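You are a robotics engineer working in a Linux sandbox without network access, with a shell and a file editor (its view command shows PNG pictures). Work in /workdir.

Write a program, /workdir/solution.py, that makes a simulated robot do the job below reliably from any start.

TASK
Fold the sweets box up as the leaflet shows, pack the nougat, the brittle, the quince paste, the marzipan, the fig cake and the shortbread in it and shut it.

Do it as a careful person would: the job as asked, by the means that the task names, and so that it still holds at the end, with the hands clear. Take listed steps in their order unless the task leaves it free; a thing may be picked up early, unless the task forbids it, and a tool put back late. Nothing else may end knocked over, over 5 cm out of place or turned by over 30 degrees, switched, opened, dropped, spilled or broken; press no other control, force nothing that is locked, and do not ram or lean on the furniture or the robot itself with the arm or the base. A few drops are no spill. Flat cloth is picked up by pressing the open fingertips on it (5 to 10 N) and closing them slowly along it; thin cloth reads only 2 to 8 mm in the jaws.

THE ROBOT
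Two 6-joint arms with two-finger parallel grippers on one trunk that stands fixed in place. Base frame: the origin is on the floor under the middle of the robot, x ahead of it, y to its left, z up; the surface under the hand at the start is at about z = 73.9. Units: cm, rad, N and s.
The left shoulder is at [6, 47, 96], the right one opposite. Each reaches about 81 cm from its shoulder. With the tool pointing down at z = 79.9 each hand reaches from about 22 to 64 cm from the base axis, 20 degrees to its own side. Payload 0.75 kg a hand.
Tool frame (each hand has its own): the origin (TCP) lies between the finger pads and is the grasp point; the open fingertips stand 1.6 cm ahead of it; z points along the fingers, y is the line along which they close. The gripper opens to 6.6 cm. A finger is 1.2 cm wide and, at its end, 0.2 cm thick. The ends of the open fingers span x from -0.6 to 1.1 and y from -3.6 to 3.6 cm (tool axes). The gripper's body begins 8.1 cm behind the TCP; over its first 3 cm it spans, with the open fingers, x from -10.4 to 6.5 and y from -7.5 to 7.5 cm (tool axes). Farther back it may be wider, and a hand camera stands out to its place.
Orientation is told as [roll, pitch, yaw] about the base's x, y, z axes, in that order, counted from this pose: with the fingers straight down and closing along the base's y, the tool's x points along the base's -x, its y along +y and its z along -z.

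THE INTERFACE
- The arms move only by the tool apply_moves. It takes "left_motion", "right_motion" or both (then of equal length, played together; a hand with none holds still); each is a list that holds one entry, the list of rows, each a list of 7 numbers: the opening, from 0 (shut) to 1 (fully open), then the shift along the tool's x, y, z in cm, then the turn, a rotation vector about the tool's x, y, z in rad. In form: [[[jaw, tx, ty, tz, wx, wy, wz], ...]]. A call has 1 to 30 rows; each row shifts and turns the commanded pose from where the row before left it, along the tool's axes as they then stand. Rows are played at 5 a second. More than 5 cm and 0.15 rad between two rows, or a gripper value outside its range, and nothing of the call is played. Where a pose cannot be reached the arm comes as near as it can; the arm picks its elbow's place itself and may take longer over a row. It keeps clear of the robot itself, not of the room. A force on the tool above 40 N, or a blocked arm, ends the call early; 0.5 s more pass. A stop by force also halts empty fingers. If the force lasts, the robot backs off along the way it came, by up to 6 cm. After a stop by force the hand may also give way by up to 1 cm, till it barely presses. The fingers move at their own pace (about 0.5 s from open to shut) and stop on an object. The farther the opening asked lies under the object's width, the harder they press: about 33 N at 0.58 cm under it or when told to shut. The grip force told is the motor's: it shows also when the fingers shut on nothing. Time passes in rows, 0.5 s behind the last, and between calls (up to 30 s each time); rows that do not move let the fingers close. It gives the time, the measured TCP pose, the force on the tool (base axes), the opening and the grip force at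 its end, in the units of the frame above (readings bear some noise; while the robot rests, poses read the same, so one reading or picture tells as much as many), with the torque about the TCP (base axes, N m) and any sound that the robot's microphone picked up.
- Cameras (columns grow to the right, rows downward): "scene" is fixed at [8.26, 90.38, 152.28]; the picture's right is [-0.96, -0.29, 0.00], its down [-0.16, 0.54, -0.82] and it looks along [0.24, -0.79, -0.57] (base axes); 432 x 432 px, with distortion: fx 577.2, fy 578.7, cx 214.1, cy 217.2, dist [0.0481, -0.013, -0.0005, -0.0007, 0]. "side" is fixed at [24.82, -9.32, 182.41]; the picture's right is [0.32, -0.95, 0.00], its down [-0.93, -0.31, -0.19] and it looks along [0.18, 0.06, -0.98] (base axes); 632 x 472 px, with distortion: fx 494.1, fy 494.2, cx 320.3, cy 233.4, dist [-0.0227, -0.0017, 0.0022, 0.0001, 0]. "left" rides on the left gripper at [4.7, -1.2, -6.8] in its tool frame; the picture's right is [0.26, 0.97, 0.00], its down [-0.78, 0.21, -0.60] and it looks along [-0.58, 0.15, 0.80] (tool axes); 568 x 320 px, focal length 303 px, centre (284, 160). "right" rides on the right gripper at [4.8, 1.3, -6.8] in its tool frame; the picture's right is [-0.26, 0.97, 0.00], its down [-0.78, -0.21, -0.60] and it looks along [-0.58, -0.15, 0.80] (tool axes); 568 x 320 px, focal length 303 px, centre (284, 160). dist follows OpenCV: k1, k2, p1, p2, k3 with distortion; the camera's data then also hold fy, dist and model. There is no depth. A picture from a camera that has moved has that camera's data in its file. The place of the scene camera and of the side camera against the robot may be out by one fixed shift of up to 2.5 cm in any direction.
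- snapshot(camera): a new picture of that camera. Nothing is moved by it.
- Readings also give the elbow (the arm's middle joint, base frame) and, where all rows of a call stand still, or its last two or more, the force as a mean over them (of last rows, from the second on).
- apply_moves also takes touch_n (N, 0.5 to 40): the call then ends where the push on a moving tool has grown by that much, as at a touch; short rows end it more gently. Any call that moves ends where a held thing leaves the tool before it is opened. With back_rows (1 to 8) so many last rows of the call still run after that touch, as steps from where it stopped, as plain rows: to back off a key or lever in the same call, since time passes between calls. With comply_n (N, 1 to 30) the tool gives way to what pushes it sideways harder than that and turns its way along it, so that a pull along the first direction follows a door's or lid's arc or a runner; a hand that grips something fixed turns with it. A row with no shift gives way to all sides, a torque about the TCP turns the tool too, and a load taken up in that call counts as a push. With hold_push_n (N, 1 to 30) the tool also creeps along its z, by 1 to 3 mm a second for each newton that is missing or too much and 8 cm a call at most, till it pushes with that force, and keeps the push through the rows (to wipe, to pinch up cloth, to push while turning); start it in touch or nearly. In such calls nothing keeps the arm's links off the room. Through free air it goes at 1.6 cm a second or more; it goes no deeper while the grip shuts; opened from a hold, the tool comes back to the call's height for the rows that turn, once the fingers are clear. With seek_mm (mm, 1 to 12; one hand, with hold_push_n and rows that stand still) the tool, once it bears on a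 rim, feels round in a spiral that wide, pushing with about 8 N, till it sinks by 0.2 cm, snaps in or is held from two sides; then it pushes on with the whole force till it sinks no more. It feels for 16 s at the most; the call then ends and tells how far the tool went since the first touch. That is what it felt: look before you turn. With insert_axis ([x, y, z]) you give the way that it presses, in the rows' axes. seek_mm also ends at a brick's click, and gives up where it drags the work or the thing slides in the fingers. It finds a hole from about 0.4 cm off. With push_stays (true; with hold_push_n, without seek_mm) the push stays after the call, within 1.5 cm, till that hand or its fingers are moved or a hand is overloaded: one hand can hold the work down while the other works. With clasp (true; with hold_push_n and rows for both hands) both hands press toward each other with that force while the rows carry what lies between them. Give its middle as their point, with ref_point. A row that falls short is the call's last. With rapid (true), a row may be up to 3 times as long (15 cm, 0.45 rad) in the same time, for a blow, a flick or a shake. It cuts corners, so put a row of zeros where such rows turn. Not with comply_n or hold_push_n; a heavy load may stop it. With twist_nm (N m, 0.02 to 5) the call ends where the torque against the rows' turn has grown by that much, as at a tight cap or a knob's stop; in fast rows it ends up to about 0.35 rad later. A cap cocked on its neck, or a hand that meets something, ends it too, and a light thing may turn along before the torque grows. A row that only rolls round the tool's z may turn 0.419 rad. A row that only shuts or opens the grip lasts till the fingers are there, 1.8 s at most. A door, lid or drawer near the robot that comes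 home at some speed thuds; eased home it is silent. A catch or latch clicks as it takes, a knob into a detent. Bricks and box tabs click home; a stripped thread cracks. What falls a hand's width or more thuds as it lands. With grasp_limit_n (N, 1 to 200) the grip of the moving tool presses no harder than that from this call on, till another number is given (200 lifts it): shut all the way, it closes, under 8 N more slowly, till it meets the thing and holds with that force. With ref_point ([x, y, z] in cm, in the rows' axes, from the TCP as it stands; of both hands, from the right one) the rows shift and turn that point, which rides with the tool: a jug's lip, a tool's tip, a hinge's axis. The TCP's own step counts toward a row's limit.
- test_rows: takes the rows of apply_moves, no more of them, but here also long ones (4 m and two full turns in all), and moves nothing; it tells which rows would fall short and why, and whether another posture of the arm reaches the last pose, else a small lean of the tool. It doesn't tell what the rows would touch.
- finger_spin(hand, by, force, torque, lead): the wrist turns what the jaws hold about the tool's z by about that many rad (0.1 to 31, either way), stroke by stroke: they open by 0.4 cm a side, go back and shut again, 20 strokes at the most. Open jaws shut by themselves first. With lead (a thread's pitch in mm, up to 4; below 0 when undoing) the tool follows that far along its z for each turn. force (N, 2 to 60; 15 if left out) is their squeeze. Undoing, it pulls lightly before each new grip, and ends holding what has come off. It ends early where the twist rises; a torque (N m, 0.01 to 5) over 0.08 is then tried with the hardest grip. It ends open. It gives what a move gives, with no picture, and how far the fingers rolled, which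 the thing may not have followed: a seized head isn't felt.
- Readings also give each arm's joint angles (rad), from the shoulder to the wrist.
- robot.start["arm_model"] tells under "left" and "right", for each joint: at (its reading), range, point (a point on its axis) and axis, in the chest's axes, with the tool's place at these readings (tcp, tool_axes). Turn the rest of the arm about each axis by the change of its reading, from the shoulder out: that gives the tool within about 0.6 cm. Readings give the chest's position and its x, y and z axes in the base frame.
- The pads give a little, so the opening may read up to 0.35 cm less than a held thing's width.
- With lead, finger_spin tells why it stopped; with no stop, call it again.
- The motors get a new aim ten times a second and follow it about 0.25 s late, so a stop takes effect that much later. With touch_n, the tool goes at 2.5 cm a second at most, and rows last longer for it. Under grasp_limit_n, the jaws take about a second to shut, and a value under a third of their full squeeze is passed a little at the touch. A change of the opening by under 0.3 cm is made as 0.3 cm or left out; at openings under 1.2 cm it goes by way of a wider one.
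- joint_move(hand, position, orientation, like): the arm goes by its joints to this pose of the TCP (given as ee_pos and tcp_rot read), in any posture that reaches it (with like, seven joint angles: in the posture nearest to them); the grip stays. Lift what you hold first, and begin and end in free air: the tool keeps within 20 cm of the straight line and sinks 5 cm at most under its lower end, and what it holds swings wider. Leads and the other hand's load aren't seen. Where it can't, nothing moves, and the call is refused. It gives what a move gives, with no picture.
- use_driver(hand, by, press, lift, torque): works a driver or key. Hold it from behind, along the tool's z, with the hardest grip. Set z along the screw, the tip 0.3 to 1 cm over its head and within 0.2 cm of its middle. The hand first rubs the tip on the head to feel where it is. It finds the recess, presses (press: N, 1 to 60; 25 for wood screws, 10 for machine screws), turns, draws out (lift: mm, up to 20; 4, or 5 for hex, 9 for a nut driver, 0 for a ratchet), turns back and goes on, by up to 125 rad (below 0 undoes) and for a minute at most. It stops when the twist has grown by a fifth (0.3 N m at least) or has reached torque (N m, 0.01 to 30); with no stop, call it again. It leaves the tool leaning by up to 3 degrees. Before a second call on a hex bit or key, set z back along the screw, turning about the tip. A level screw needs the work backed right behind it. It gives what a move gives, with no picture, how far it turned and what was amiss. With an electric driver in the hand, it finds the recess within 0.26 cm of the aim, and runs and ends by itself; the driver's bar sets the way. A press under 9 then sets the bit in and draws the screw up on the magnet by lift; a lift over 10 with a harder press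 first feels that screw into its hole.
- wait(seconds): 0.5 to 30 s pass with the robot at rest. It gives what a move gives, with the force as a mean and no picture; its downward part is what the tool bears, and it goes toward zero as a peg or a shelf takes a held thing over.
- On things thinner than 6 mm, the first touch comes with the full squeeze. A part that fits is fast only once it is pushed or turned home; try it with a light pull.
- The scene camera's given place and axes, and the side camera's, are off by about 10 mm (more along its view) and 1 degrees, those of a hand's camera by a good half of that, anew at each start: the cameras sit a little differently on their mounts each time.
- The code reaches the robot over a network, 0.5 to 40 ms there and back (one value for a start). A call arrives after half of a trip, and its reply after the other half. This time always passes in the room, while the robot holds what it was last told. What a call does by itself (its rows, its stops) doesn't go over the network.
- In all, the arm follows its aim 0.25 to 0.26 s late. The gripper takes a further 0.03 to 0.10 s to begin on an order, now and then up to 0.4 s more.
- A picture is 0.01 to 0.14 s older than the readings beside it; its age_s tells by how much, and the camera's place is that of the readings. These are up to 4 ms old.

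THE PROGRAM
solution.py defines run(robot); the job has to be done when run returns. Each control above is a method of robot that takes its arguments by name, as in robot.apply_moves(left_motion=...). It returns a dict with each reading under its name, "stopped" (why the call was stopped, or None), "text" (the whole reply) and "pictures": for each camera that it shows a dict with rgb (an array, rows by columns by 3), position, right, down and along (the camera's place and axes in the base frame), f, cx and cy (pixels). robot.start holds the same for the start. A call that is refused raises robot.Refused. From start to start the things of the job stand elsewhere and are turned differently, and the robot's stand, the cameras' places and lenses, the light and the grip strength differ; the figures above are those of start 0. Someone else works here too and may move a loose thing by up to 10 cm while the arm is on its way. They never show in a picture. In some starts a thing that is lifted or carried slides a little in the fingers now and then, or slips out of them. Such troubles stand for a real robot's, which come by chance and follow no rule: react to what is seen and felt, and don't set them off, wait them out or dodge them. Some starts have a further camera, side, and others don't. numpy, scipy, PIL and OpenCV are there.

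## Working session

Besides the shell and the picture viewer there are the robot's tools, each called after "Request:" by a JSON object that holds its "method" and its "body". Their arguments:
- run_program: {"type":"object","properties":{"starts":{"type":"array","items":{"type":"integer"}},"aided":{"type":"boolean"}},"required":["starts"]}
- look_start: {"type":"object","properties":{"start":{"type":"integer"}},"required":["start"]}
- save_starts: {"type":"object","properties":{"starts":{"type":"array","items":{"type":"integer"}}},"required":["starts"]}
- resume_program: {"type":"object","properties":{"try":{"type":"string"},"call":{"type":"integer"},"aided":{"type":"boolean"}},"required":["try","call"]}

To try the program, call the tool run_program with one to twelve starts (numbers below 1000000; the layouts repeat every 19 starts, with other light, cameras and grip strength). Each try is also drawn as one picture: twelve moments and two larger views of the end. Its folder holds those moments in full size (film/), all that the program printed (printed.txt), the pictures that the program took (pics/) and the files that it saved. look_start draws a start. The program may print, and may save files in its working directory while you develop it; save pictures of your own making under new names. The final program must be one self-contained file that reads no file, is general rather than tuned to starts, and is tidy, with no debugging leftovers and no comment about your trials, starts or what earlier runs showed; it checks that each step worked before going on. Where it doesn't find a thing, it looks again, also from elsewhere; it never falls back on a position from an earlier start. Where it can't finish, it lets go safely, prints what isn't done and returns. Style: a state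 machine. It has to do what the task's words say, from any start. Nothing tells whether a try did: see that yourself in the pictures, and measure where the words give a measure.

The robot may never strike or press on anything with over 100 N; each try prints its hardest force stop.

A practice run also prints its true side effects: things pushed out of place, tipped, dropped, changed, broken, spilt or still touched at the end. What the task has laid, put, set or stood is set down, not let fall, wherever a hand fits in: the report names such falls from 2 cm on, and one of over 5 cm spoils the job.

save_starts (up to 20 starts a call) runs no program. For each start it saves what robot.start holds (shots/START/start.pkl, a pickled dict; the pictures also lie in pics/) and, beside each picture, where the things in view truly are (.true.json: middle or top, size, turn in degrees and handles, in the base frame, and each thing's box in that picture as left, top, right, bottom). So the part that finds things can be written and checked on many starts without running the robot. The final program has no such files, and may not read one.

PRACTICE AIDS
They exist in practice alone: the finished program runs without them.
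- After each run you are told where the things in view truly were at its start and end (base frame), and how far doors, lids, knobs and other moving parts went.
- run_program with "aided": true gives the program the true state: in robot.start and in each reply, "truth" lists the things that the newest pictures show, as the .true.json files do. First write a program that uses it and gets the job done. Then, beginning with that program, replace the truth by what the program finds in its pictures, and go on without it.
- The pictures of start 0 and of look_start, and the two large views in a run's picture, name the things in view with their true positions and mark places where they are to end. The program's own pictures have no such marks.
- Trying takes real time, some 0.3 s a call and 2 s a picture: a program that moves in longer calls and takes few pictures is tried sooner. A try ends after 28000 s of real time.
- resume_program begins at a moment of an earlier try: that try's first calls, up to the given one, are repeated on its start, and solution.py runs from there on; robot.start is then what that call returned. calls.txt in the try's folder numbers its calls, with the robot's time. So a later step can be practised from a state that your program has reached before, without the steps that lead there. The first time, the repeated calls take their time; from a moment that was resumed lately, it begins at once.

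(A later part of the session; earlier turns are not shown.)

```bash
cd /workdir; cat src/c_grips.py; sed -n 1,330p src/d_job.py
```

```text
# --------------------------------------------------------------------------------------- how the hands take hold

class Blade:
    """A hand that leans towards a heading, one finger above the other, and works with the lower fingertip."""

    def __init__(self, hand, heading, lean, jaw=0):
        self.hand, self.jaw = hand, jaw
        self.up = arc(unit(heading), UP, lean)
        R = leaning(heading, lean, self.up)
        self.R = R if R[0, 0] < 0 else flipped(R)
        self.lever = -(jaw / 2 + 0.17) * self.up

    def at(self, tip, f=ZERO, **more):
        return dict(p=tip - self.lever, R=self.R, f=f, m=np.cross(self.lever, f) / 100, **more)

    def tip(self):
        p, R = self.hand.pose()
        return p + R @ self.R.T @ self.lever

    def hover(self, tip, above, clear=9):
        self.hand.hover(self.at(tip + above * UP), self.jaw, clear)

    def press(self, tip, force):
        self.hand.move(self.at(tip, n=3), self.at(tip, -4 * UP, n=2), self.at(tip, -force * UP, n=2))


def on_side(box, s, angle, sign, lift=0):
    """A grip on the faces of a side wall."""
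    along, normal = arc(s * box.U, UP, angle), arc(UP, -s * box.U, angle)
    return dict(p=box.at(s * FLOOR, -1, CARD / 2 + lift) + 2 * along, R=tool_axes(-along, sign * normal))


def on_ear(box, s, end, side_angle, ear_angle, where, sign, slant=0, twist=0, **more):
    """A grip on the faces of an ear, `where` it is from the side's crease and from its own.

    The tool points at the side's crease or, by the slant, at the ear's.
    """
    along, normal = arc(s * box.U, UP, side_angle), arc(UP, -s * box.U, side_angle)
    outward, face = arc(end * box.V, normal, ear_angle), arc(normal, -end * box.V, ear_angle + twist)
    p = box.at(s * FLOOR, end * EAR_CREASE, CARD / 2) + where[0] * along + where[1] * outward
    return dict(p=p, R=tool_axes(-arc(along, outward, slant), sign * face), **more)


def under_inner_wall(box, u, front_angle, bend, depth):
    """A point on the outer face of the inner wall, and the normal that points into that face."""
    def towards(angle):
        return arc(box.V, UP, front_angle + angle)

    top = box.at(u, FLOOR, CARD / 2) + WALL * towards(0) + 0.6 * towards(bend / 2)
    return top + depth * towards(bend) - CARD / 2 * towards(bend + 90), towards(bend + 90)


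def on_inner_wall(box, front_angle, slope, sign, **more):
    """A grip on the faces of the inner wall, which stands at the slope to the table."""
    p, normal = under_inner_wall(box, 0, front_angle, slope - front_angle, 1.4)
    return dict(p=p + CARD / 2 * normal, R=tool_axes(-arc(box.V, UP, slope), sign * normal), **more)


class Lid:
    """The lid at given angles of its two creases. Its parts are the wings (-1, 1) and the flap (0)."""
    PARTS = {-1: 'near wing', 1: 'far wing', 0: 'flap'}

    def __init__(self, box, back_angle, lid_angle):
        self.U = box.U
        self.hinge = box.at(0, -FLOOR, CARD / 2) + WALL * arc(-box.V, UP, back_angle)
        self.along = arc(-box.V, UP, back_angle + lid_angle)
        self.inside = arc(UP, box.V, back_angle + lid_angle)

    def outward(self, part):
        return part * self.U if part else self.along

    def axis(self, part):
        return np.cross(self.outward(part), self.inside)

    def grip(self, part, angle, where, sign, slant=0, **more):
        """A grip on the faces of a part, `where` it is from its crease and along it."""
        crease, start = (self.along, part * WING_CREASE * self.U) if part else (self.U, LID * self.along)
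        along, normal = arc(self.outward(part), self.inside, angle), arc(self.inside, -self.outward(part), angle)
        p = self.hinge + start + where[0] * along + where[1] * crease
        return dict(p=p, R=tool_axes(-arc(along, crease, slant), sign * normal), **more)


def between(a, b, share):
    """The box at that share of the way from its pose to another."""
    return a.placed(*(a.pose + share * (vec(*b) - a.pose)))


# ------------------------------------------------------------------------------------------------------ the job

X, Y = vec(1, 0, 0), vec(0, 1, 0)
PARKED = {'left': vec(32, 36, 20), 'right': vec(33, -48, 24)}
SIDE_POSES = {'near': (41.5, -24.5, 7), 'far': (35.5, -25.5, 15)}
CURL_POSE, FRONT_POSE, LID_POSE = (38, -25, 0), (34, -13.3, 0), (33, -14.5, 14)
SURVEY_VIEWS = {'right': ((-90, 0, 20, 8), (90, 0, 38, -10), (135, 60, 38, -22), (0, 120, 38, -22), (-45, 0, 38, 8)),
                'left': ((-135, 0, 38, 14), (-135, 300, 38, 14), (-90, 0, 38, 4), (0, 300, 38, 4), (-45, 240, 38, 4),
                         (-45, 240, 38, 14))}
TRAY_VIEWS = ((75, 0, -6), (20, -2, -5), (110, 3, -5), (-20, 0, 0))
FRONT_VIEWS = ((-20, 2, 3), (0, 0, 0), (-45, 0, -3), (45, -5, -3))
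LID_VIEWS = ((90, 0, -15), (70, 0, -20), (120, -3, -17), (20, 0, -15))
SWEET_VIEWS = ((44, 8), (44, 25), (32, 16), (56, 16), (44, 38))


class Job:
    """The states of the job. Each begins with a look and can begin anew with both hands free."""

    def __init__(self, robot):
        self.rig = Rig(robot)
        self.left, self.right = self.rig.left, self.rig.right
        self.box, self.cameras, self.sweets = Box(), {}, {}
        self.held_down = self.view = None
        self.states = [('survey',), ('place',),
                       ('raise_ear', 'near'), ('fold_side', 'near'), ('turn_ear', 'near', 'back'),
                       ('turn_ear', 'near', 'front'), ('shift', 'near', SIDE_POSES['far']),
                       ('raise_ear', 'far'), ('fold_side', 'far'), ('turn_ear', 'far', 'back'),
                       ('turn_ear', 'far', 'front'), ('shift', 'far', CURL_POSE),
                       ('tip',), ('curl',), ('crease',), ('roll_in',), ('click',), ('shift', 'far', LID_POSE),
                       ('lift_wing', -1), ('lift_wing', 1), ('press_part', 0), ('press_part', 1), ('press_part', -1),
                       ('lid_up',), *[('pack', name) for name in SWEETS], ('shut',), ('check',)]
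        self.index, self.failures = 0, Counter()

    def step(self):
        """Runs one state. A state may name an earlier one to go back to. False when the job is over."""
        state = self.states[self.index]
        try:
            earlier = getattr(self, state[0])(*state[1:])
        except Trouble as trouble:
            print(f'{state}: {trouble}')
            earlier = state
            self.let_go()
        if earlier:
            self.failures[state] += 1
            if self.failures[state] > 3:
                self.let_go()
                print('Not done:', ', '.join(' '.join(map(str, later)) for later in self.states[self.index:]))
                return False
        self.index = self.states.index(earlier) if earlier else self.index + 1
        return self.index < len(self.states)

    def let_go(self):
        """Frees both hands. The last move, by the joints, also sets right a command that a stop has left amiss."""
        self.view = None
        for hand in (self.right, self.left):
            with suppress(Trouble):
                if hand is self.left and self.held_down:
                    self.unhold()
                else:
                    hand.release(max(hand.jaw, min(OPEN, hand.opening() + 1.5)), 4 * (hand.p[2] < 18))
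            with suppress(Trouble):
                hand.rise(PARKED[hand.name][2])
            with suppress(Trouble):
                hand.swing(hand.q)

    def park(self, hand):
        hand.rise(14)
        hand.jump(dict(p=PARKED[hand.name], R=TOOL_DOWN))

    # --- looking

    def picture(self, hand, target, R, distance, lowest):
        """A view of the target from at least that far and that high, or None if the arm cannot get there."""
        camera = self.cameras[hand.name]
        for extra in (0, 4, 8, 12, 18):
            point = camera.aim(target, R, distance + extra)
            body = point['p'] + BODY @ R.T
            if point['p'][2] > lowest and (body[:, 0] < 55 + 0.35 * body[:, 2]).all() and hand.margin([point]) > 0.12:
                hand.rise(lowest, OPEN)
                with suppress(Refusal):
                    hand.jump(point, detour=False)
                    return camera.shoot()
        return None

    def look(self, views=TRAY_VIEWS, **creases):
        """Measures the pose of the box, and the creases that are named with how far off they may be."""
        box = self.box
        creases = {name.replace('_', ' '): spread for name, spread in creases.items()}
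        lowest = 15 + (LID + WALL) * sin(min(90, box['back wall'] + box['lid'])) * 0.8
        seen = False
        for azimuth, u, v in views:
            R = turned(UP, box['yaw'] + azimuth) @ TOOL_DOWN
            view = self.picture(self.right, box.at(u, v, 0), R, 36, lowest)
            for slack, count in ((1, 70), (7, 300)) if view else ():
                fit = BoxFit(view, box, dict(x=0.8 * slack, y=0.8 * slack, yaw=2.5 * slack, **creases))
                if fit.by_area(count).by_edges().quality > 0.65:
                    box.update(fit.values())
                    self.view = view
                    if fit.doubt() < 4.5:
                        return box
                    seen = True
                    break
        if not seen:
            raise Trouble('the box does not look as it should')
        return box

    def survey(self):
        """Finds the blank, and from views of it how each arm and camera truly stands."""
        for hand in (self.left, self.right):
            hand.offsets = np.zeros(6)
            hand.anchor()
            hand.rise(14, OPEN)
            self.cameras[hand.name] = Camera(hand)
        self.park(self.left)
        views = [self.picture(self.right, vec(42, -22, 0), TOOL_DOWN, 44, 20)]
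        self.cameras['right'].learn_card(views)
        views[0].refresh()
        self.box = Box(**BoxFit(views[0], Box(x=42, y=-19), dict(x=7, y=7, yaw=25)).by_area(300).values())
        for hand in (self.right, self.left):
            own = [self.picture(hand, self.box.at(0, v, 0), leaning(arc(X, Y, heading), lean, arc(Y, -X, azimuth)), 28, 11)
                   for azimuth, heading, lean, v in SURVEY_VIEWS[hand.name]]
            own = [view for view in own if view]
            self.park(hand)
            self.cameras[hand.name].learn_card(own)
            self.cameras[hand.name].learn_mount(own)
            views += own
        agreeing = calibrate(views, self.box)
        for hand in (self.left, self.right):
            hand.p, hand.R = hand.pose_at(hand.q)
        if min(agreeing) < 4:
            raise Trouble('the views of the blank do not agree')

    # --- moving and holding the box

    def is_at(self, pose, slack=1):
        return norm(self.box.pose[:2] - pose[:2]) < 1.3 * slack and abs(self.box['yaw'] - pose[2]) < 3.5 * slack

    def place(self):
        """Drags the blank under two fingertips to where both hands reach its near side."""
        goal = SIDE_POSES['near']
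        for _ in range(3):
            if not self.is_at(goal):
                self.drag(goal)
                self.left.move(dict(p=self.left.p + vec(0, 10, 2)))
            self.look()
            if self.is_at(goal):
                return
        raise Trouble('the blank does not stay where it is dragged')

    def drag(self, goal, force=11):
        box, end = self.box, self.box.placed(*goal)
        left, right = Blade(self.left, self.left.heading(box.at(0, 14, 0)), 40), Blade(self.right, X, 0)
        spots = [spot for spot in ((0, 12.6), (-6, 12.6), (-7, 18), (0, 18))
                 if self.left.margin([left.at(b.at(*spot, z)) for b, z in ((box, 9), (box, 0), (end, 0))]) > 0.08]
        tips = {left: spots[0], right: (np.clip(42 - box.at(0, -22, 0)[0], -6, 7), -22)} if spots else {right: (0, -9)}
        count = int(max(norm(end.at(*spot, 0) - box.at(*spot, 0)) for spot in tips.values()) / 1.5) + 2
        ways = {}
        for blade, spot in tips.items():
            points = [between(box, goal, i / count).at(*spot, CARD) for i in range(count + 1)]
            first, last, down = points[0], points[-1], -force * UP
            pull = down + 0.42 * force * unit(last - first)
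            blade.hover(first, 2)
            ways[blade.hand] = [blade.at(first, n=2), blade.at(first, down, n=2), *[blade.at(p, pull) for p in points],
                                dict(n=2), blade.at(last, down), blade.at(last, n=2), blade.at(last + 9 * UP)]
        self.rig.together(ways)
        self.box = end

    def hold_down(self, u, v, z, lean, force, heading=None):
        """The left hand holds the box down at a point, unless it already does."""
        if self.held_down != (u, v):
            self.unhold()
            tip = self.box.at(u, v, z)
            blade = Blade(self.left, self.left.heading(tip) if heading is None else heading, lean)
            blade.hover(tip, 2.5)
            blade.press(tip, force)
            self.held_down = (u, v)

    def hold_blank(self, u):
        self.hold_down(u, 18.5, CARD, 42, 12, -self.box.V)

    def hold_tray(self):
        self.hold_down(0, 8.8, 5.25, 56, 13)

    def unhold(self):
        if self.held_down:
            self.held_down = None
            self.left.move(dict(f=ZERO, n=2), dict(p=self.left.p + vec(0, 1, 3)), dict(p=self.left.p + vec(0, 12, 9)))

    def holding_look(self, hold, *views, **creases):
        """A look at the box once it is held down; after a mishap, a look comes before that too."""
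        if not self.view:
            self.look(*views, **creases)
        hold()
        return self.look(*views, **creases)

    def take_side(self, side, goal):
        """Takes a side wall and carries the box by it. Returns the sign of the grip."""
        box, s, hand = self.box, SIDES[side], self.right
        count = int(norm(box.pose[:2] - goal[:2]) / 1.5 + abs(box['yaw'] - goal[2]) / 4) + 2

        def way(sign):
            return [on_side(between(box, goal, i / count), s, 88, sign, 0.4) for i in range(count + 1)]

        sign = hand.easiest(way, (1, -1))
        hand.pinch(on_side(box, s, box[f'{side} side'] + 2, sign), 4, 12)
        hand.move(*way(sign))
        hand.trim(1)
        self.box = box.placed(*goal)
        return sign

    def shift(self, side, goal):
        self.unhold()
        for _ in range(3):
            self.look()
            if self.is_at(goal):
                return
            self.take_side(side, goal)
            self.right.release(4, 7)
        raise Trouble('the box does not stay where it is put')

    # --- the side walls and their ears

    def pry(self, s, depth):
        """Presses a fingertip against the end of a back ear and lifts it by friction. True if it has not slid off."""
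        hand, box, V = self.right, self.box, self.box.V
        blade, edge = Blade(hand, V, 12, OPEN), box.at(12.7 * s, -15.45, 0)
        push = (box.at(7 * s, 18.5, 0) - edge) / (18.5 + 15.45)
        blade.hover(edge - 0.7 * V, 1.5)
        hand.move(blade.at(edge - 0.7 * V + 0.1 * UP, n=3))
        for force in (1, 3, 5):
            if hand.force()[2] < 8:
                hand.move(blade.at(edge - 0.7 * V, -force * UP, n=2))
        low = edge + (blade.tip()[2] - depth) * UP
        hand.move(blade.at(low - 0.7 * V), blade.at(low + 0.5 * V, n=3), blade.at(low + 0.5 * V, 2 * push, n=2))
        touch = blade.tip()
        hand.move(blade.at(touch, 6 * push, n=2),
                  *[blade.at(touch + 5.6 * (V - arc(V, -UP, a)), (6 - a / 20) * arc(push, -UP, a))
                    for a in np.linspace(0, 32, 7)], {})
        tip = blade.tip()
        hand.move(blade.at(tip - 0.5 * V, n=3), blade.at(edge - 1.5 * V + tip[2] * UP, n=2))
        return (tip - touch) @ V < 1.55

    def raise_ear(self, side):
        """Pries a back ear off the table, then gets a fingertip under it and bends it up."""
        s, name, hand = SIDES[side], f'{side} back ear', self.right
        box = self.holding_look(lambda: self.hold_blank(7 * s))
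        any(self.pry(s, depth) for depth in (0, 0.1, -0.06))
        blade = Blade(hand, box.V, 22, OPEN)

        def at(v, z, force=0, n=2):
            return blade.at(box.at(12.7 * s, v, z), force * box.V, n=n)

        hand.move(at(-16.7, 0.8, n=3), at(-16.6, 0.45))
        hand.trim(1)
        hand.move(at(-14.8, 0.45), at(-12.2, 1.3, 1), at(-10.9, 3, 1.5, 3), at(-9.6, 3.5, 1.5), {}, at(-15, 4), at(-17, 7))
        box[name] = 40
        return None if self.look(**{name: 25})[name] > 35 else ('raise_ear', side)

    def fold_side(self, side):
        """Takes the raised ear and by it folds the side wall well past upright, so that it stays."""
        s, name, ear, hand, box = SIDES[side], f'{side} side', f'{side} back ear', self.right, self.box
        if not self.held_down:
            self.holding_look(lambda: self.hold_blank(7 * s), **{name: 35, ear: 30})
        if box[name] > 74:
            return None
        if box[name] < 30 and box[ear] < 30:
            return 'raise_ear', side
        side_angle, ear_angle, where = box[name], box[ear], (1.4, 3.0)
        slant = angle_of(sin(side_angle), cos(side_angle) * sin(ear_angle))

        def way(sign):
            rising = [on_ear(box, s, -1, side_angle + t * (88 - side_angle), ear_angle * (1 - t), where, sign,
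                             slant * (1 - t), -12 * t) for t in np.linspace(0, 1, 5)]
            return rising + [on_ear(box, s, -1, a, 0, where, sign, 0, -12 * (a < 115), f=-(2 + 0.12 * (a - 90)) * UP,
                                    m=-s * box.V * 0.4 * (a - 70) / 70) for a in np.linspace(97, 138, 7)]

        sign = hand.easiest(way, (1, -1))
        hand.pinch(way(sign)[0], 3.5, 9)
        hand.move(*way(sign)[1:])
        hand.check_pinch()
        self.rig.call('wait', seconds=6)
        hand.move(*[on_ear(box, s, -1, a, 0, where, sign, f=ZERO) for a in np.linspace(131, 82, 7)])
        hand.release(2.5, 8)
        box.update({name: 80, ear: 0})
        if self.look(**{name: 15, ear: 10})[name] < 72:
            raise Trouble('the side wall has not stayed up')
        return None

    def turn_ear(self, side, end):
        """Turns an ear in. The back ears, on which the back wall could jam, go farther and longer."""
        s, name, hand, box = SIDES[side], f'{side} {end} ear', self.right, self.box
        way_end, where, top, rows, rest = (-1, (3.5, 4.3), 166, 20, 91) if end == 'back' else (1, (2.4, 3.6), 160, 5, 83)
        if not self.view:
            self.look(**{name: 40})
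        self.hold_blank(7 * s if end == 'back' else -5 * s)
        upright = box[f'{side} side']

        def way(sign):
            return [on_ear(box, s, way_end, upright + (88 - upright) * min(1, 3 * t), box[name] + t * (top - box[name]),
                           where, sign) for t in np.linspace(0, 1, 9)]

        sign = hand.easiest(way, (1, -1))
        hand.pinch(way(sign)[0], 3.5, 11, 4)
        hand.move(*way(sign)[1:], dict(n=rows))
        hand.check_pinch()
        hand.move(*[on_ear(box, s, way_end, 84, a, where, sign) for a in np.linspace(top - 10, rest, 4)])
        hand.release(2.5, 7)
        box[name] = rest

    # --- the front wall

    def tip(self):
        """Tips the tray onto its back wall by a front ear. That crease then keeps the lid off the table."""
        hand, box = self.right, self.box
        hinge = box.at(0, -FLOOR, CARD / 2)

        def at(angle, sign, moment=0.0):
            grip = on_ear(box, 1, 1, box['far side'], box['far front ear'], (2.4, 3.6), sign)
            Q = turned(box.U, angle)
            return dict(p=hinge + Q @ (grip['p'] - hinge), R=Q @ grip['R'], f=ZERO, m=moment * box.U)

        def way(sign):
            return [at(a, sign, 0.2 * min(1, a / 30)) for a in np.linspace(0, 86, 13)]

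        sign = hand.easiest(way, (1, -1))
        hand.pinch(at(0, sign), 3, 11)
        hand.move(*way(sign)[1:], dict(n=15), *[at(a, sign) for a in np.linspace(79, 0, 12)])
        hand.release(2.5, 7)
```

```bash
cd /workdir; sed -n 330,720p src/d_job.py
```

```text
        hand.release(2.5, 7)
        box.update({'back wall': 22, 'lid': 8})
        self.look(LID_VIEWS, back_wall=12, lid=8)
        if box['back wall'] + box['lid'] < 20:
            raise Trouble('the lid has not stayed up')

    def hold_floor(self):
        """The right hand holds the floor down, leaving room for the left one at the front."""
        hand, box = self.right, self.box
        R = leaning(box.V, 28, box.U)
        point = dict(p=box.at(-2, -2.5, 0.55), R=R if R[:, 0] @ box.V > 0 else flipped(R))
        hand.hover(dict(point, p=point['p'] + 4 * UP), 0, 18)
        hand.move(dict(point, n=2), dict(f=-7 * UP, n=2))
        hand.move(dict(f=-np.clip(25 - hand.force()[2], 7, 18) * UP, n=2))

    def curl(self):
        """The right hand lifts the tray, the left one gets under the inner wall and raises the front."""
        left, right = self.left, self.right
        if self.look(FRONT_VIEWS, front_wall=15, inner_wall=8)['front wall'] > 22:
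            return
        sign = self.take_side('near', CURL_POSE)
        box = self.box
        blade = Blade(left, -box.V, 48, OPEN)
        blade.hover(box.at(-3, 23.5, 0), 3)
        right.move(dict(on_side(box, -1, 88, sign, 6), n=4))
        left.move(blade.at(box.at(-3, 22, 1.6)), blade.at(box.at(-3, 18, 1.6), n=3))
        right.move(dict(on_side(box, -1, 88, sign, 1), n=4))
        right.release(4, 7)
        self.hold_floor()
        way = []
        for angle in (15, 25, 35, 45, 55, 65, 73, 73, 73):
            p, normal = under_inner_wall(box, -3, angle, 12, 3)
            way.append(blade.at(p, (2 + angle / 60) * normal))
        left.move(*way, blade.at(box.at(-3, 16, 7), n=3), blade.at(box.at(-3, 21, 7), n=2), blade.at(box.at(-3, 27, 13)),
                  blade.at(box.at(-6, 45, 16)))
        right.move(dict(f=ZERO, n=2))
        box['front wall'] = 33
        if self.look(FRONT_VIEWS, front_wall=15, inner_wall=6)['front wall'] < 22:
            raise Trouble('the front wall has not stayed up')

    def crease(self):
        """Takes the inner wall, rolls it over to break its crease, and by it brings the box to the left hand."""
        hand, box = self.right, self.box
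        if self.failures['crease', ]:
            self.look(FRONT_VIEWS, front_wall=15, inner_wall=35)
        if box['inner wall'] > 55:
            return
        front = box['front wall']

        def way(option):
            sign, slope = option
            p, R = on_inner_wall(box, front, front + box['inner wall'], sign)['p'], on_inner_wall(box, front, slope, sign)['R']
            return [dict(p=p - 4.5 * R[:, 2], R=R), dict(p=p, R=R),
                    *[on_inner_wall(box, front, a, sign, m=0.25 * box.U, f=-3 * UP) for a in np.linspace(slope + 6, 146, 10)],
                    *[on_inner_wall(box, a, 146, sign, m=0.35 * box.U, f=-9 * UP) for a in np.linspace(front, 14, 3)]]

        slope = next((slope for slope in (62, 66, 70) if max(hand.margin(way((s, slope))[:2]) for s in (1, -1)) > 0.03), 74)
        option = hand.easiest(way, [(1, slope), (-1, slope)])
        sign = option[0]
        hand.pinch(way(option)[1], 4.5, 8, 4.5)
        hand.move(*way(option)[2:], dict(n=20))
        hand.check_pinch()
        hand.move(*[on_inner_wall(box, 14 + 16 * t, 141 - 41 * t, sign, f=ZERO) for t in np.linspace(0, 1, 6)],
                  *[on_inner_wall(between(box, FRONT_POSE, t), 30, 100, sign) for t in np.arange(1, 9) / 8])
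        hand.trim(1)
        hand.release(3, 8)
        self.box = box.placed(*FRONT_POSE)
        self.box.update({'front wall': 23, 'wall top': 1, 'inner wall': 74})
        if self.look(FRONT_VIEWS, front_wall=10, inner_wall=20)['inner wall'] < 55:
            raise Trouble('the inner wall has not stayed bent')

    def roll_in(self):
        """The left hand forks the front, rolls the inner wall down and squeezes; the right one presses on top."""
        left, right = self.left, self.right
        if self.failures['roll_in', ] or self.failures['click', ]:
            self.look(FRONT_VIEWS, front_wall=30, inner_wall=15)
        if not self.is_at(FRONT_POSE, 1.3):
            self.shift('far', FRONT_POSE)
        box = self.box

        def fork(v, z, lean, jaw, push=0, down=0, n=4):
            """Placed by the outer fingertip."""
            blade = Blade(left, -box.V, lean)
            half = (jaw / 2 + 0.1) * blade.up
            return dict(p=box.at(-3, v, z) + half, R=blade.R, jaw=jaw, f=-push * box.V - down * UP, ramp=True, n=n,
                        m=np.cross(half, push * box.V - down * UP) / 100)

        def under_front(angle, push=0, n=1):
            return fork(FLOOR + 4.1 * cos(angle) + 0.2, max(0.7, 4.1 * sin(angle)), 44, OPEN, push, n=n)

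        def inner_tip():
            p, R = left.pose()
            return (p - R[:, 1] * np.sign(R[:, 1] @ box.V) * (left.opening() / 2 + 0.1))[2]

        self.hold_floor()
        left.hover(fork(16.4, 1.5, 44, OPEN, n=1), OPEN, 12)
        left.move(fork(16.2, 0.7, 44, OPEN, n=2), under_front(box['front wall'] - 12, n=3),
                  *[under_front(a, a / 22) for a in np.linspace(box['front wall'], 86, 9)], fork(10.6, 4, 44, OPEN, 4, n=2),
                  fork(10.6, 4, 44, 4.2, 3, 1), fork(10.7, 4.4, 20, 3.7, 1, 5))
        for lean, force in zip((15, 10, 5, 3, 3, 3, 3, 3, 3, 3), (9, 12, 15, 15, 18, 18, 18, 18, 20, 20)):
            z = inner_tip()
            jaw = max(2.6, 0.6 + 3.1 * np.sqrt(1 - np.clip((5.8 - z) / 3, 0, 0.9) ** 2))
            left.move(fork(10.7, max(1, z - 0.3 - jaw * sin(lean)), lean, jaw, 0, force, 3))
            if z < 1.8:
                break
        if inner_tip() > 2.5:
            raise Trouble('the inner wall does not go down')
        left.move(fork(10.5, 1, 0, 2, 0, 5, 3), fork(10.4, 1, 0, 0.9, 0, 2, 3), dict(jaw=0, n=4),
                  dict(jaw=1.4, f=ZERO, n=2), dict(p=box.at(-3, 9.75, 3), n=3), dict(jaw=0, n=4))
        left.check_pinch()
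        thumb, top = Blade(right, box.V, 58), box.at(6, 11.2, 5.2)
        thumb.R = max((thumb.R, flipped(thumb.R)), key=lambda R: right.margin([dict(p=top, R=R)]) - 0.2 * R[0, 0])
        right.move(dict(f=ZERO, n=2), dict(p=right.p + 8 * UP + 5 * box.U))
        right.move(thumb.at(top + 4 * UP - 3 * box.V), thumb.at(top + 1.8 * UP))
        right.trim()
        thumb.press(top, 12)
        for force in (19, 23, 27):
            if right.force()[2] < 30:
                right.move(thumb.at(top, -force * UP, n=3))
        left.move(dict(jaw=1.3, n=5))
        left.move(dict(jaw=0, n=3))
        right.move(thumb.at(top, n=3), thumb.at(top + 4 * UP - 3 * box.V), thumb.at(top + 14 * UP - 8 * box.V))
        left.release(4, 7)
        left.move(dict(p=left.p + vec(0, 16, 4)))
        box.update({'front wall': 85, 'wall top': 80, 'inner wall': 100, 'near side': 88, 'far side': 88,
                    'near front ear': 90, 'far front ear': 90})
        if self.look(FRONT_VIEWS, front_wall=20)['front wall'] < 78:
            box.update({'wall top': 25, 'inner wall': 76})
            raise Trouble('the front has sprung open')
        box['front wall'] = 90

    def click(self):
        """Presses on the inner edge of the front until the tabs click home."""
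        hand = self.left
        for u in (-1, 2, -4):
            tip = self.box.at(u, 8.7, 5.25)
            blade = Blade(hand, hand.heading(tip), 56)
            blade.hover(tip, 2)
            blade.press(tip, 12)
            for force in (19, 23, 27, 30, 33):
                if hand.force()[2] < 33:
                    hand.move(blade.at(tip, -force * UP, n=3))
            hand.move(blade.at(tip, n=3), blade.at(tip + 2 * UP + self.box.V), blade.at(tip + 5 * UP + 4 * self.box.V))
            if 'click' in self.rig.heard:
                hand.move(dict(p=hand.p + vec(0, 12, 4)))
                self.box.update({'wall top': 90, 'inner wall': 90, 'near side': 89, 'far side': 89})
                return
        raise Trouble('the tabs have not clicked')

    # --- the lid

    def lid_look(self, **creases):
        return self.holding_look(self.hold_tray, LID_VIEWS, back_wall=8, lid=8, **creases)

    def lid_clearance(self):
        return 9 + (LID + WALL) * sin(self.box['back wall'] + self.box['lid'])

    def lift_wing(self, part):
        """Takes a wing of the raised lid from its end and bends it up."""
        name, hand = Lid.PARTS[part], self.right
        box = self.lid_look(**{name: 20})
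        if box[name] > 45:
            return
        lid = Lid(box, box['back wall'], box['lid'])

        def way(option):
            return [lid.grip(part, a, (1.4, 14.5), *option, m=lid.axis(part) * 0.4 * min(1, a / 60))
                    for a in np.linspace(max(0, box[name]), 126, 12)]

        option = hand.easiest(way, [(sign, slant) for sign in (1, -1) for slant in (62, 70, 78, 86)])
        hand.pinch(way(option)[0], 5, self.lid_clearance(), 5.5)
        hand.move(*way(option)[1:], dict(n=5))
        hand.check_pinch()
        hand.move(*[lid.grip(part, a, (1.4, 14.5), *option, f=ZERO) for a in np.linspace(118, 68, 6)])
        hand.release(3, 6)
        box[name] = 64

    def press_part(self, part):
        """Lays the lid on the table and presses a wing or the flap nearly flat on it, so that it stays upright."""
        name, hand = Lid.PARTS[part], self.right
        box = self.lid_look(**{name: 20})
        if part and box[name] < 40:
            return 'lift_wing', part
        flat, where = Lid(box, 0, 0), (2.8, {0: 0, 1: 9.5, -1: 11}[part])

        def way(sign):
            down = [Lid(box, box['back wall'] * (1 - t), box['lid'] * (1 - t))
                    .grip(part, box[name] + min(1, 1.3 * t) * (79 - box[name]), where, sign) for t in np.linspace(0, 1, 7)]
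            return down + [flat.grip(part, a, where, sign, f=-max(0, a / 10 - 8) * UP,
                                     m=flat.axis(part) * (a - 79) / 240) for a in np.linspace(85, 139, 9)]

        sign = hand.easiest(way, (1, -1))
        hand.pinch(way(sign)[0], 4, self.lid_clearance() + 3, 4)
        hand.move(*way(sign)[1:])
        hand.check_pinch()

        def pressing(angle, force, n=1):
            return dict(p=flat.grip(part, angle, where, sign)['p'], f=-force * UP, n=n)

        hand.move(pressing(146, 8), pressing(154, 10), pressing(160, 12), pressing(163, 12, 2), grasp_limit_n=9)
        for force in (17, 22):
            if hand.pose()[0][2] > 0.85 and hand.force()[2] < 24:
                hand.move(pressing(163, force, 2))
        self.rig.call('wait', seconds=5)
        hand.move(pressing(150, 6, 2), *[flat.grip(part, a, where, sign, f=ZERO) for a in np.linspace(132, 92, 6)],
                  grasp_limit_n=200)
        hand.release(2.5, 6)
        box.update({name: 92 if part else 84, 'back wall': 0, 'lid': 0})
        return None

    def lid_up(self):
        """Raises the lid by its flap, so that it stays high enough for a hand to get under it."""
        hand = self.right
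        box = self.lid_look(near_wing=10, far_wing=10, flap=10)

        def way(sign):
            return [Lid(box, 0.8 * a, 0.2 * a).grip(0, box['flap'] - (box['flap'] - 62) * a / 88, (2.4, 0), sign)
                    for a in np.linspace(0, 88, 13)]

        sign = hand.easiest(way, (1, -1))
        hand.pinch(way(sign)[0], 3.5, 12, 4)
        hand.move(*way(sign)[1:], dict(n=10))
        hand.move(*[Lid(box, 0.6 * a, 0.4 * a).grip(0, box['flap'], (2.4, 0), sign) for a in (60, 45, 32)])
        hand.release(3, 5)
        box.update({'back wall': 10, 'lid': 18})
        self.look(LID_VIEWS, back_wall=10, lid=10)
        if box['back wall'] + box['lid'] < 16:
            raise Trouble('the lid has not stayed up')

    # --- the sweets

    def packed(self, name):
        """Where the latest look at the box shows the sweet in it, or None."""
        found = find_sweet(self.view, SWEETS[name], self.box.at(0, 0, CARD), 11)
        return found if found.score > 0.3 and np.abs(self.box.local(found.p)).max() < FLOOR else None

    def in_slot(self, name, found):
        return bool(found) and norm(self.box.local(found.p)[:2] - SWEETS[name].slot) < 2

    def find(self, name):
        """Where a sweet lies on the table; all that are seen on the way are noted."""
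        for x, y in SWEET_VIEWS:
            if name in self.sweets:
                break
            view = self.picture(self.left, vec(x, y, 0), TOOL_DOWN, 38, 14)
            for other, sweet in SWEETS.items() if view else ():
                found = find_sweet(view, sweet, vec(44, 14, 0), 32)
                if found.score > 0.3 and np.abs(self.box.local(found.p)).max() > FLOOR:
                    self.sweets[other] = found
        if name not in self.sweets:
            raise Trouble(f'the {name} is not to be seen')
        return self.sweets.pop(name)

    def way_to_pack(self, sweet, found):
        """The waypoints from a grasp of the sweet to just over its slot, and the width of that grasp.

        The hand has to lean to reach the slot, so it takes the sweet with as nearly that lean as it can.
        """
        hand, box, (u, v) = self.left, self.box, sweet.slot
        lean = next((lean for lean in range(12, 45, 3) if hand.margin(
            [dict(p=box.at(u, v - 0.5, z), R=leaning(-box.V, lean, box.U)) for z in (8, 1)]) > 0.03), 45)
        setting, options = leaning(-box.V, lean, box.U), []
        for turn in (0, 90, 180, 270) if sweet.length < 5.5 else (0, 180):
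            for skew in (0, -12, 12):
                heading = arc(X, Y, found.yaw + turn + skew)
                if heading @ hand.heading(found.p) > -0.2:
                    options += [(abs(lean - own) + 1.5 * abs(skew) + 4 * (turn % 180 > 0), own, heading,
                                 sweet.length if turn % 180 else sweet.width) for own in range(0, 46, 3)]
        for _, own, heading, width in sorted(options, key=lambda option: option[0]):
            R, over = leaning(heading, own, np.cross(UP, heading)), 6.6 + abs(sin(lean - own)) * sweet.length / 2
            if hand.margin([dict(p=found.p + z * UP, R=R) for z in (8, 0.6)]) < 0.03:
                continue
            route = [found.p + 0.65 * UP]
            if np.abs(box.local(found.p)).max() < FLOOR:
                route += [found.p + over * UP]
            else:
                route += [found.p + 3.8 * UP, box.at(u, 19, 4.2), box.at(u, 15.5, over)]
            route += [box.at(u, v, over), box.at(u, v, 3.4)]
            ways = [[dict(p=p, R=R if i < turn else setting) for i, p in enumerate(route)] for turn in range(2, len(route) - 1)]
            margins = [hand.margin(way) for way in ways]
            if max(margins) > -5:
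                return ways[int(np.argmax(margins))], width
        raise Trouble('the sweet is out of reach')

    def close_in(self, name, found):
        """Measures the sweet from near by, brings the open fingers over it and makes sure that it is still there."""
        hand, camera, sweet = self.left, self.cameras['left'], SWEETS[name]
        for _ in range(3):
            closing = self.way_to_pack(sweet, found)[0][0]['R'][:, 1]
            views = (self.picture(hand, found.p + UP, leaning(np.cross(closing, UP), lean, closing), 19, 8) for lean in (0, 12, 24))
            view = next(filter(None, views), None)
            before, found = found, find_sweet(view, sweet, found.p, 13) if view else found
            if found.score < 0.25:
                raise Trouble(f'the {name} is not where it was')
            if norm(found.p - before.p) < 3:
                way, width = self.way_to_pack(sweet, found)
                hand.jump(dict(way[0], p=found.p + 8 * UP))
                hand.hover(dict(way[0], p=found.p + 3.3 * UP), min(OPEN, width + 2.2), 8)
                close = find_sweet(camera.shoot(), sweet, found.p, 1.5)
                if close.score > 0.2 and norm(close.p - found.p) < 1.2 and abs(sin(close.yaw - found.yaw)) < 0.25:
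                    return way, width
        raise Trouble(f'the {name} does not keep its place')

    def pack(self, name):
        hand = self.left
        if self.held_down or not self.view:
            self.unhold()
            self.look()
        found = self.packed(name)
        if self.in_slot(name, found):
            return
        way, width = self.close_in(name, found or self.find(name))
        hand.move(dict(way[0], n=3))
        hand.move(dict(jaw=0, n=6), grasp_limit_n=5)
        gripped = hand.opening()
        if not -0.7 < gripped - width < 0.9:
            raise Trouble(f'the {name} is not in the fingers')
        try:
            hand.move(*way[1:])
            hand.trim()
        except Trouble:
            if hand.opening() > gripped - 0.8:
                hand.move(dict(p=hand.p + (way[-2]['p'] - hand.p) * UP), dict(way[0], p=way[0]['p'] + 6 * UP), dict(way[0], n=4))
            raise
        hand.move(dict(p=hand.p - 2.7 * UP, n=4), {})
        hand.move(dict(jaw=min(OPEN, gripped + 1), n=3), way[-2], dict(p=way[-2]['p'] + 24 * self.box.V + 4 * UP), grasp_limit_n=200)
        self.look()
        if not self.in_slot(name, self.packed(name)):
            raise Trouble(f'the {name} is not in its place')

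    # --- shutting

    def shut(self):
        """The right hand pushes the back wall up and tips the lid over; the left one tucks the flap in."""
        left, right = self.left, self.right
        box = self.lid_look()
        upright = Blade(right, box.V, 66).R

        def push(v, z, lean, jaw=0, force=0, n=1):
            blade = Blade(right, box.V, lean, jaw)
            blade.R = turned(box.U, lean - 66) @ upright
            return blade.at(box.at(0, v, z), force * box.V, jaw=jaw, ramp=True, n=n)

        finger = Blade(left, left.heading(box.at(0, 8.8, 0)), 56)

        def tuck(angle, gap=0.0, n=1):
            return finger.at(box.at(0, LID * sin(angle) - FLOOR + gap, max(5.7, 3.05 + LID * cos(angle))), n=n)

        lid = Lid(box, box['back wall'], box['lid'])
        _, v, z = box.local(lid.hinge + 16.5 * lid.along - 1.5 * lid.inside)
        v, z = min(v, -24), min(z, 13)
        right.hover(push(v - 10, z, 66), 0, self.lid_clearance() + 2)
        right.move(push(v, z, 66), push(-24, 13, 66), push(-18, 13, 66), push(-15.5, 9, 66, n=3), push(-14.5, 4.3, 66, n=4),
                   push(-10.4, 4.2, 66, 0, 2, 6))
        if box.local(right.pose()[0])[1] < -11.5:
            raise Trouble('the back wall does not come up')
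        right.move(push(-10.4, 4.2, 66, OPEN, 2, 5), push(-10.6, 4.2, 25, OPEN, n=8))
        self.held_down = None
        left.move(dict(f=ZERO, n=2), finger.at(box.at(0, 10.5, 5.8)), finger.at(box.at(0, 14, 7)), tuck(69, 3.5))
        right.move(push(-10.6, 4.2, 21, OPEN, n=3))
        left.trim()
        left.move(tuck(69, n=5))
        self.rig.together({left: [tuck(a, -0.1, 4) for a in (75.5, 82)],
                           right: [push(-10.6, 4.2, 90 - a, OPEN, n=4) for a in (75.5, 82)]})
        left.move(finger.at(box.at(0, 12, 8), n=3))
        right.move(push(-10.4, 4.2, 8, OPEN, n=4))
        top = box.at(0, 7.5, 5.3)
        finger = Blade(left, left.heading(top), 38)
        finger.hover(top, 3)
        finger.press(top, 16)
        right.move(dict(p=right.p - 2 * box.V + 3 * UP, f=ZERO, n=3), dict(p=right.p - 2 * box.V + 12 * UP))
        left.move(finger.at(top, n=2), finger.at(top + 2 * UP, n=4), finger.at(top + 10 * UP + 16 * box.V))
        box.update({'back wall': 88, 'lid': 90, 'flap': 90})

    def check(self):
        box = self.look(back_wall=15, lid=15)
        if box['back wall'] + box['lid'] < 170:
            print('The lid has not stayed shut.')
            return 'shut',
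        return None


def run(robot):
    job = Job(robot)
    while job.step():
        pass
```

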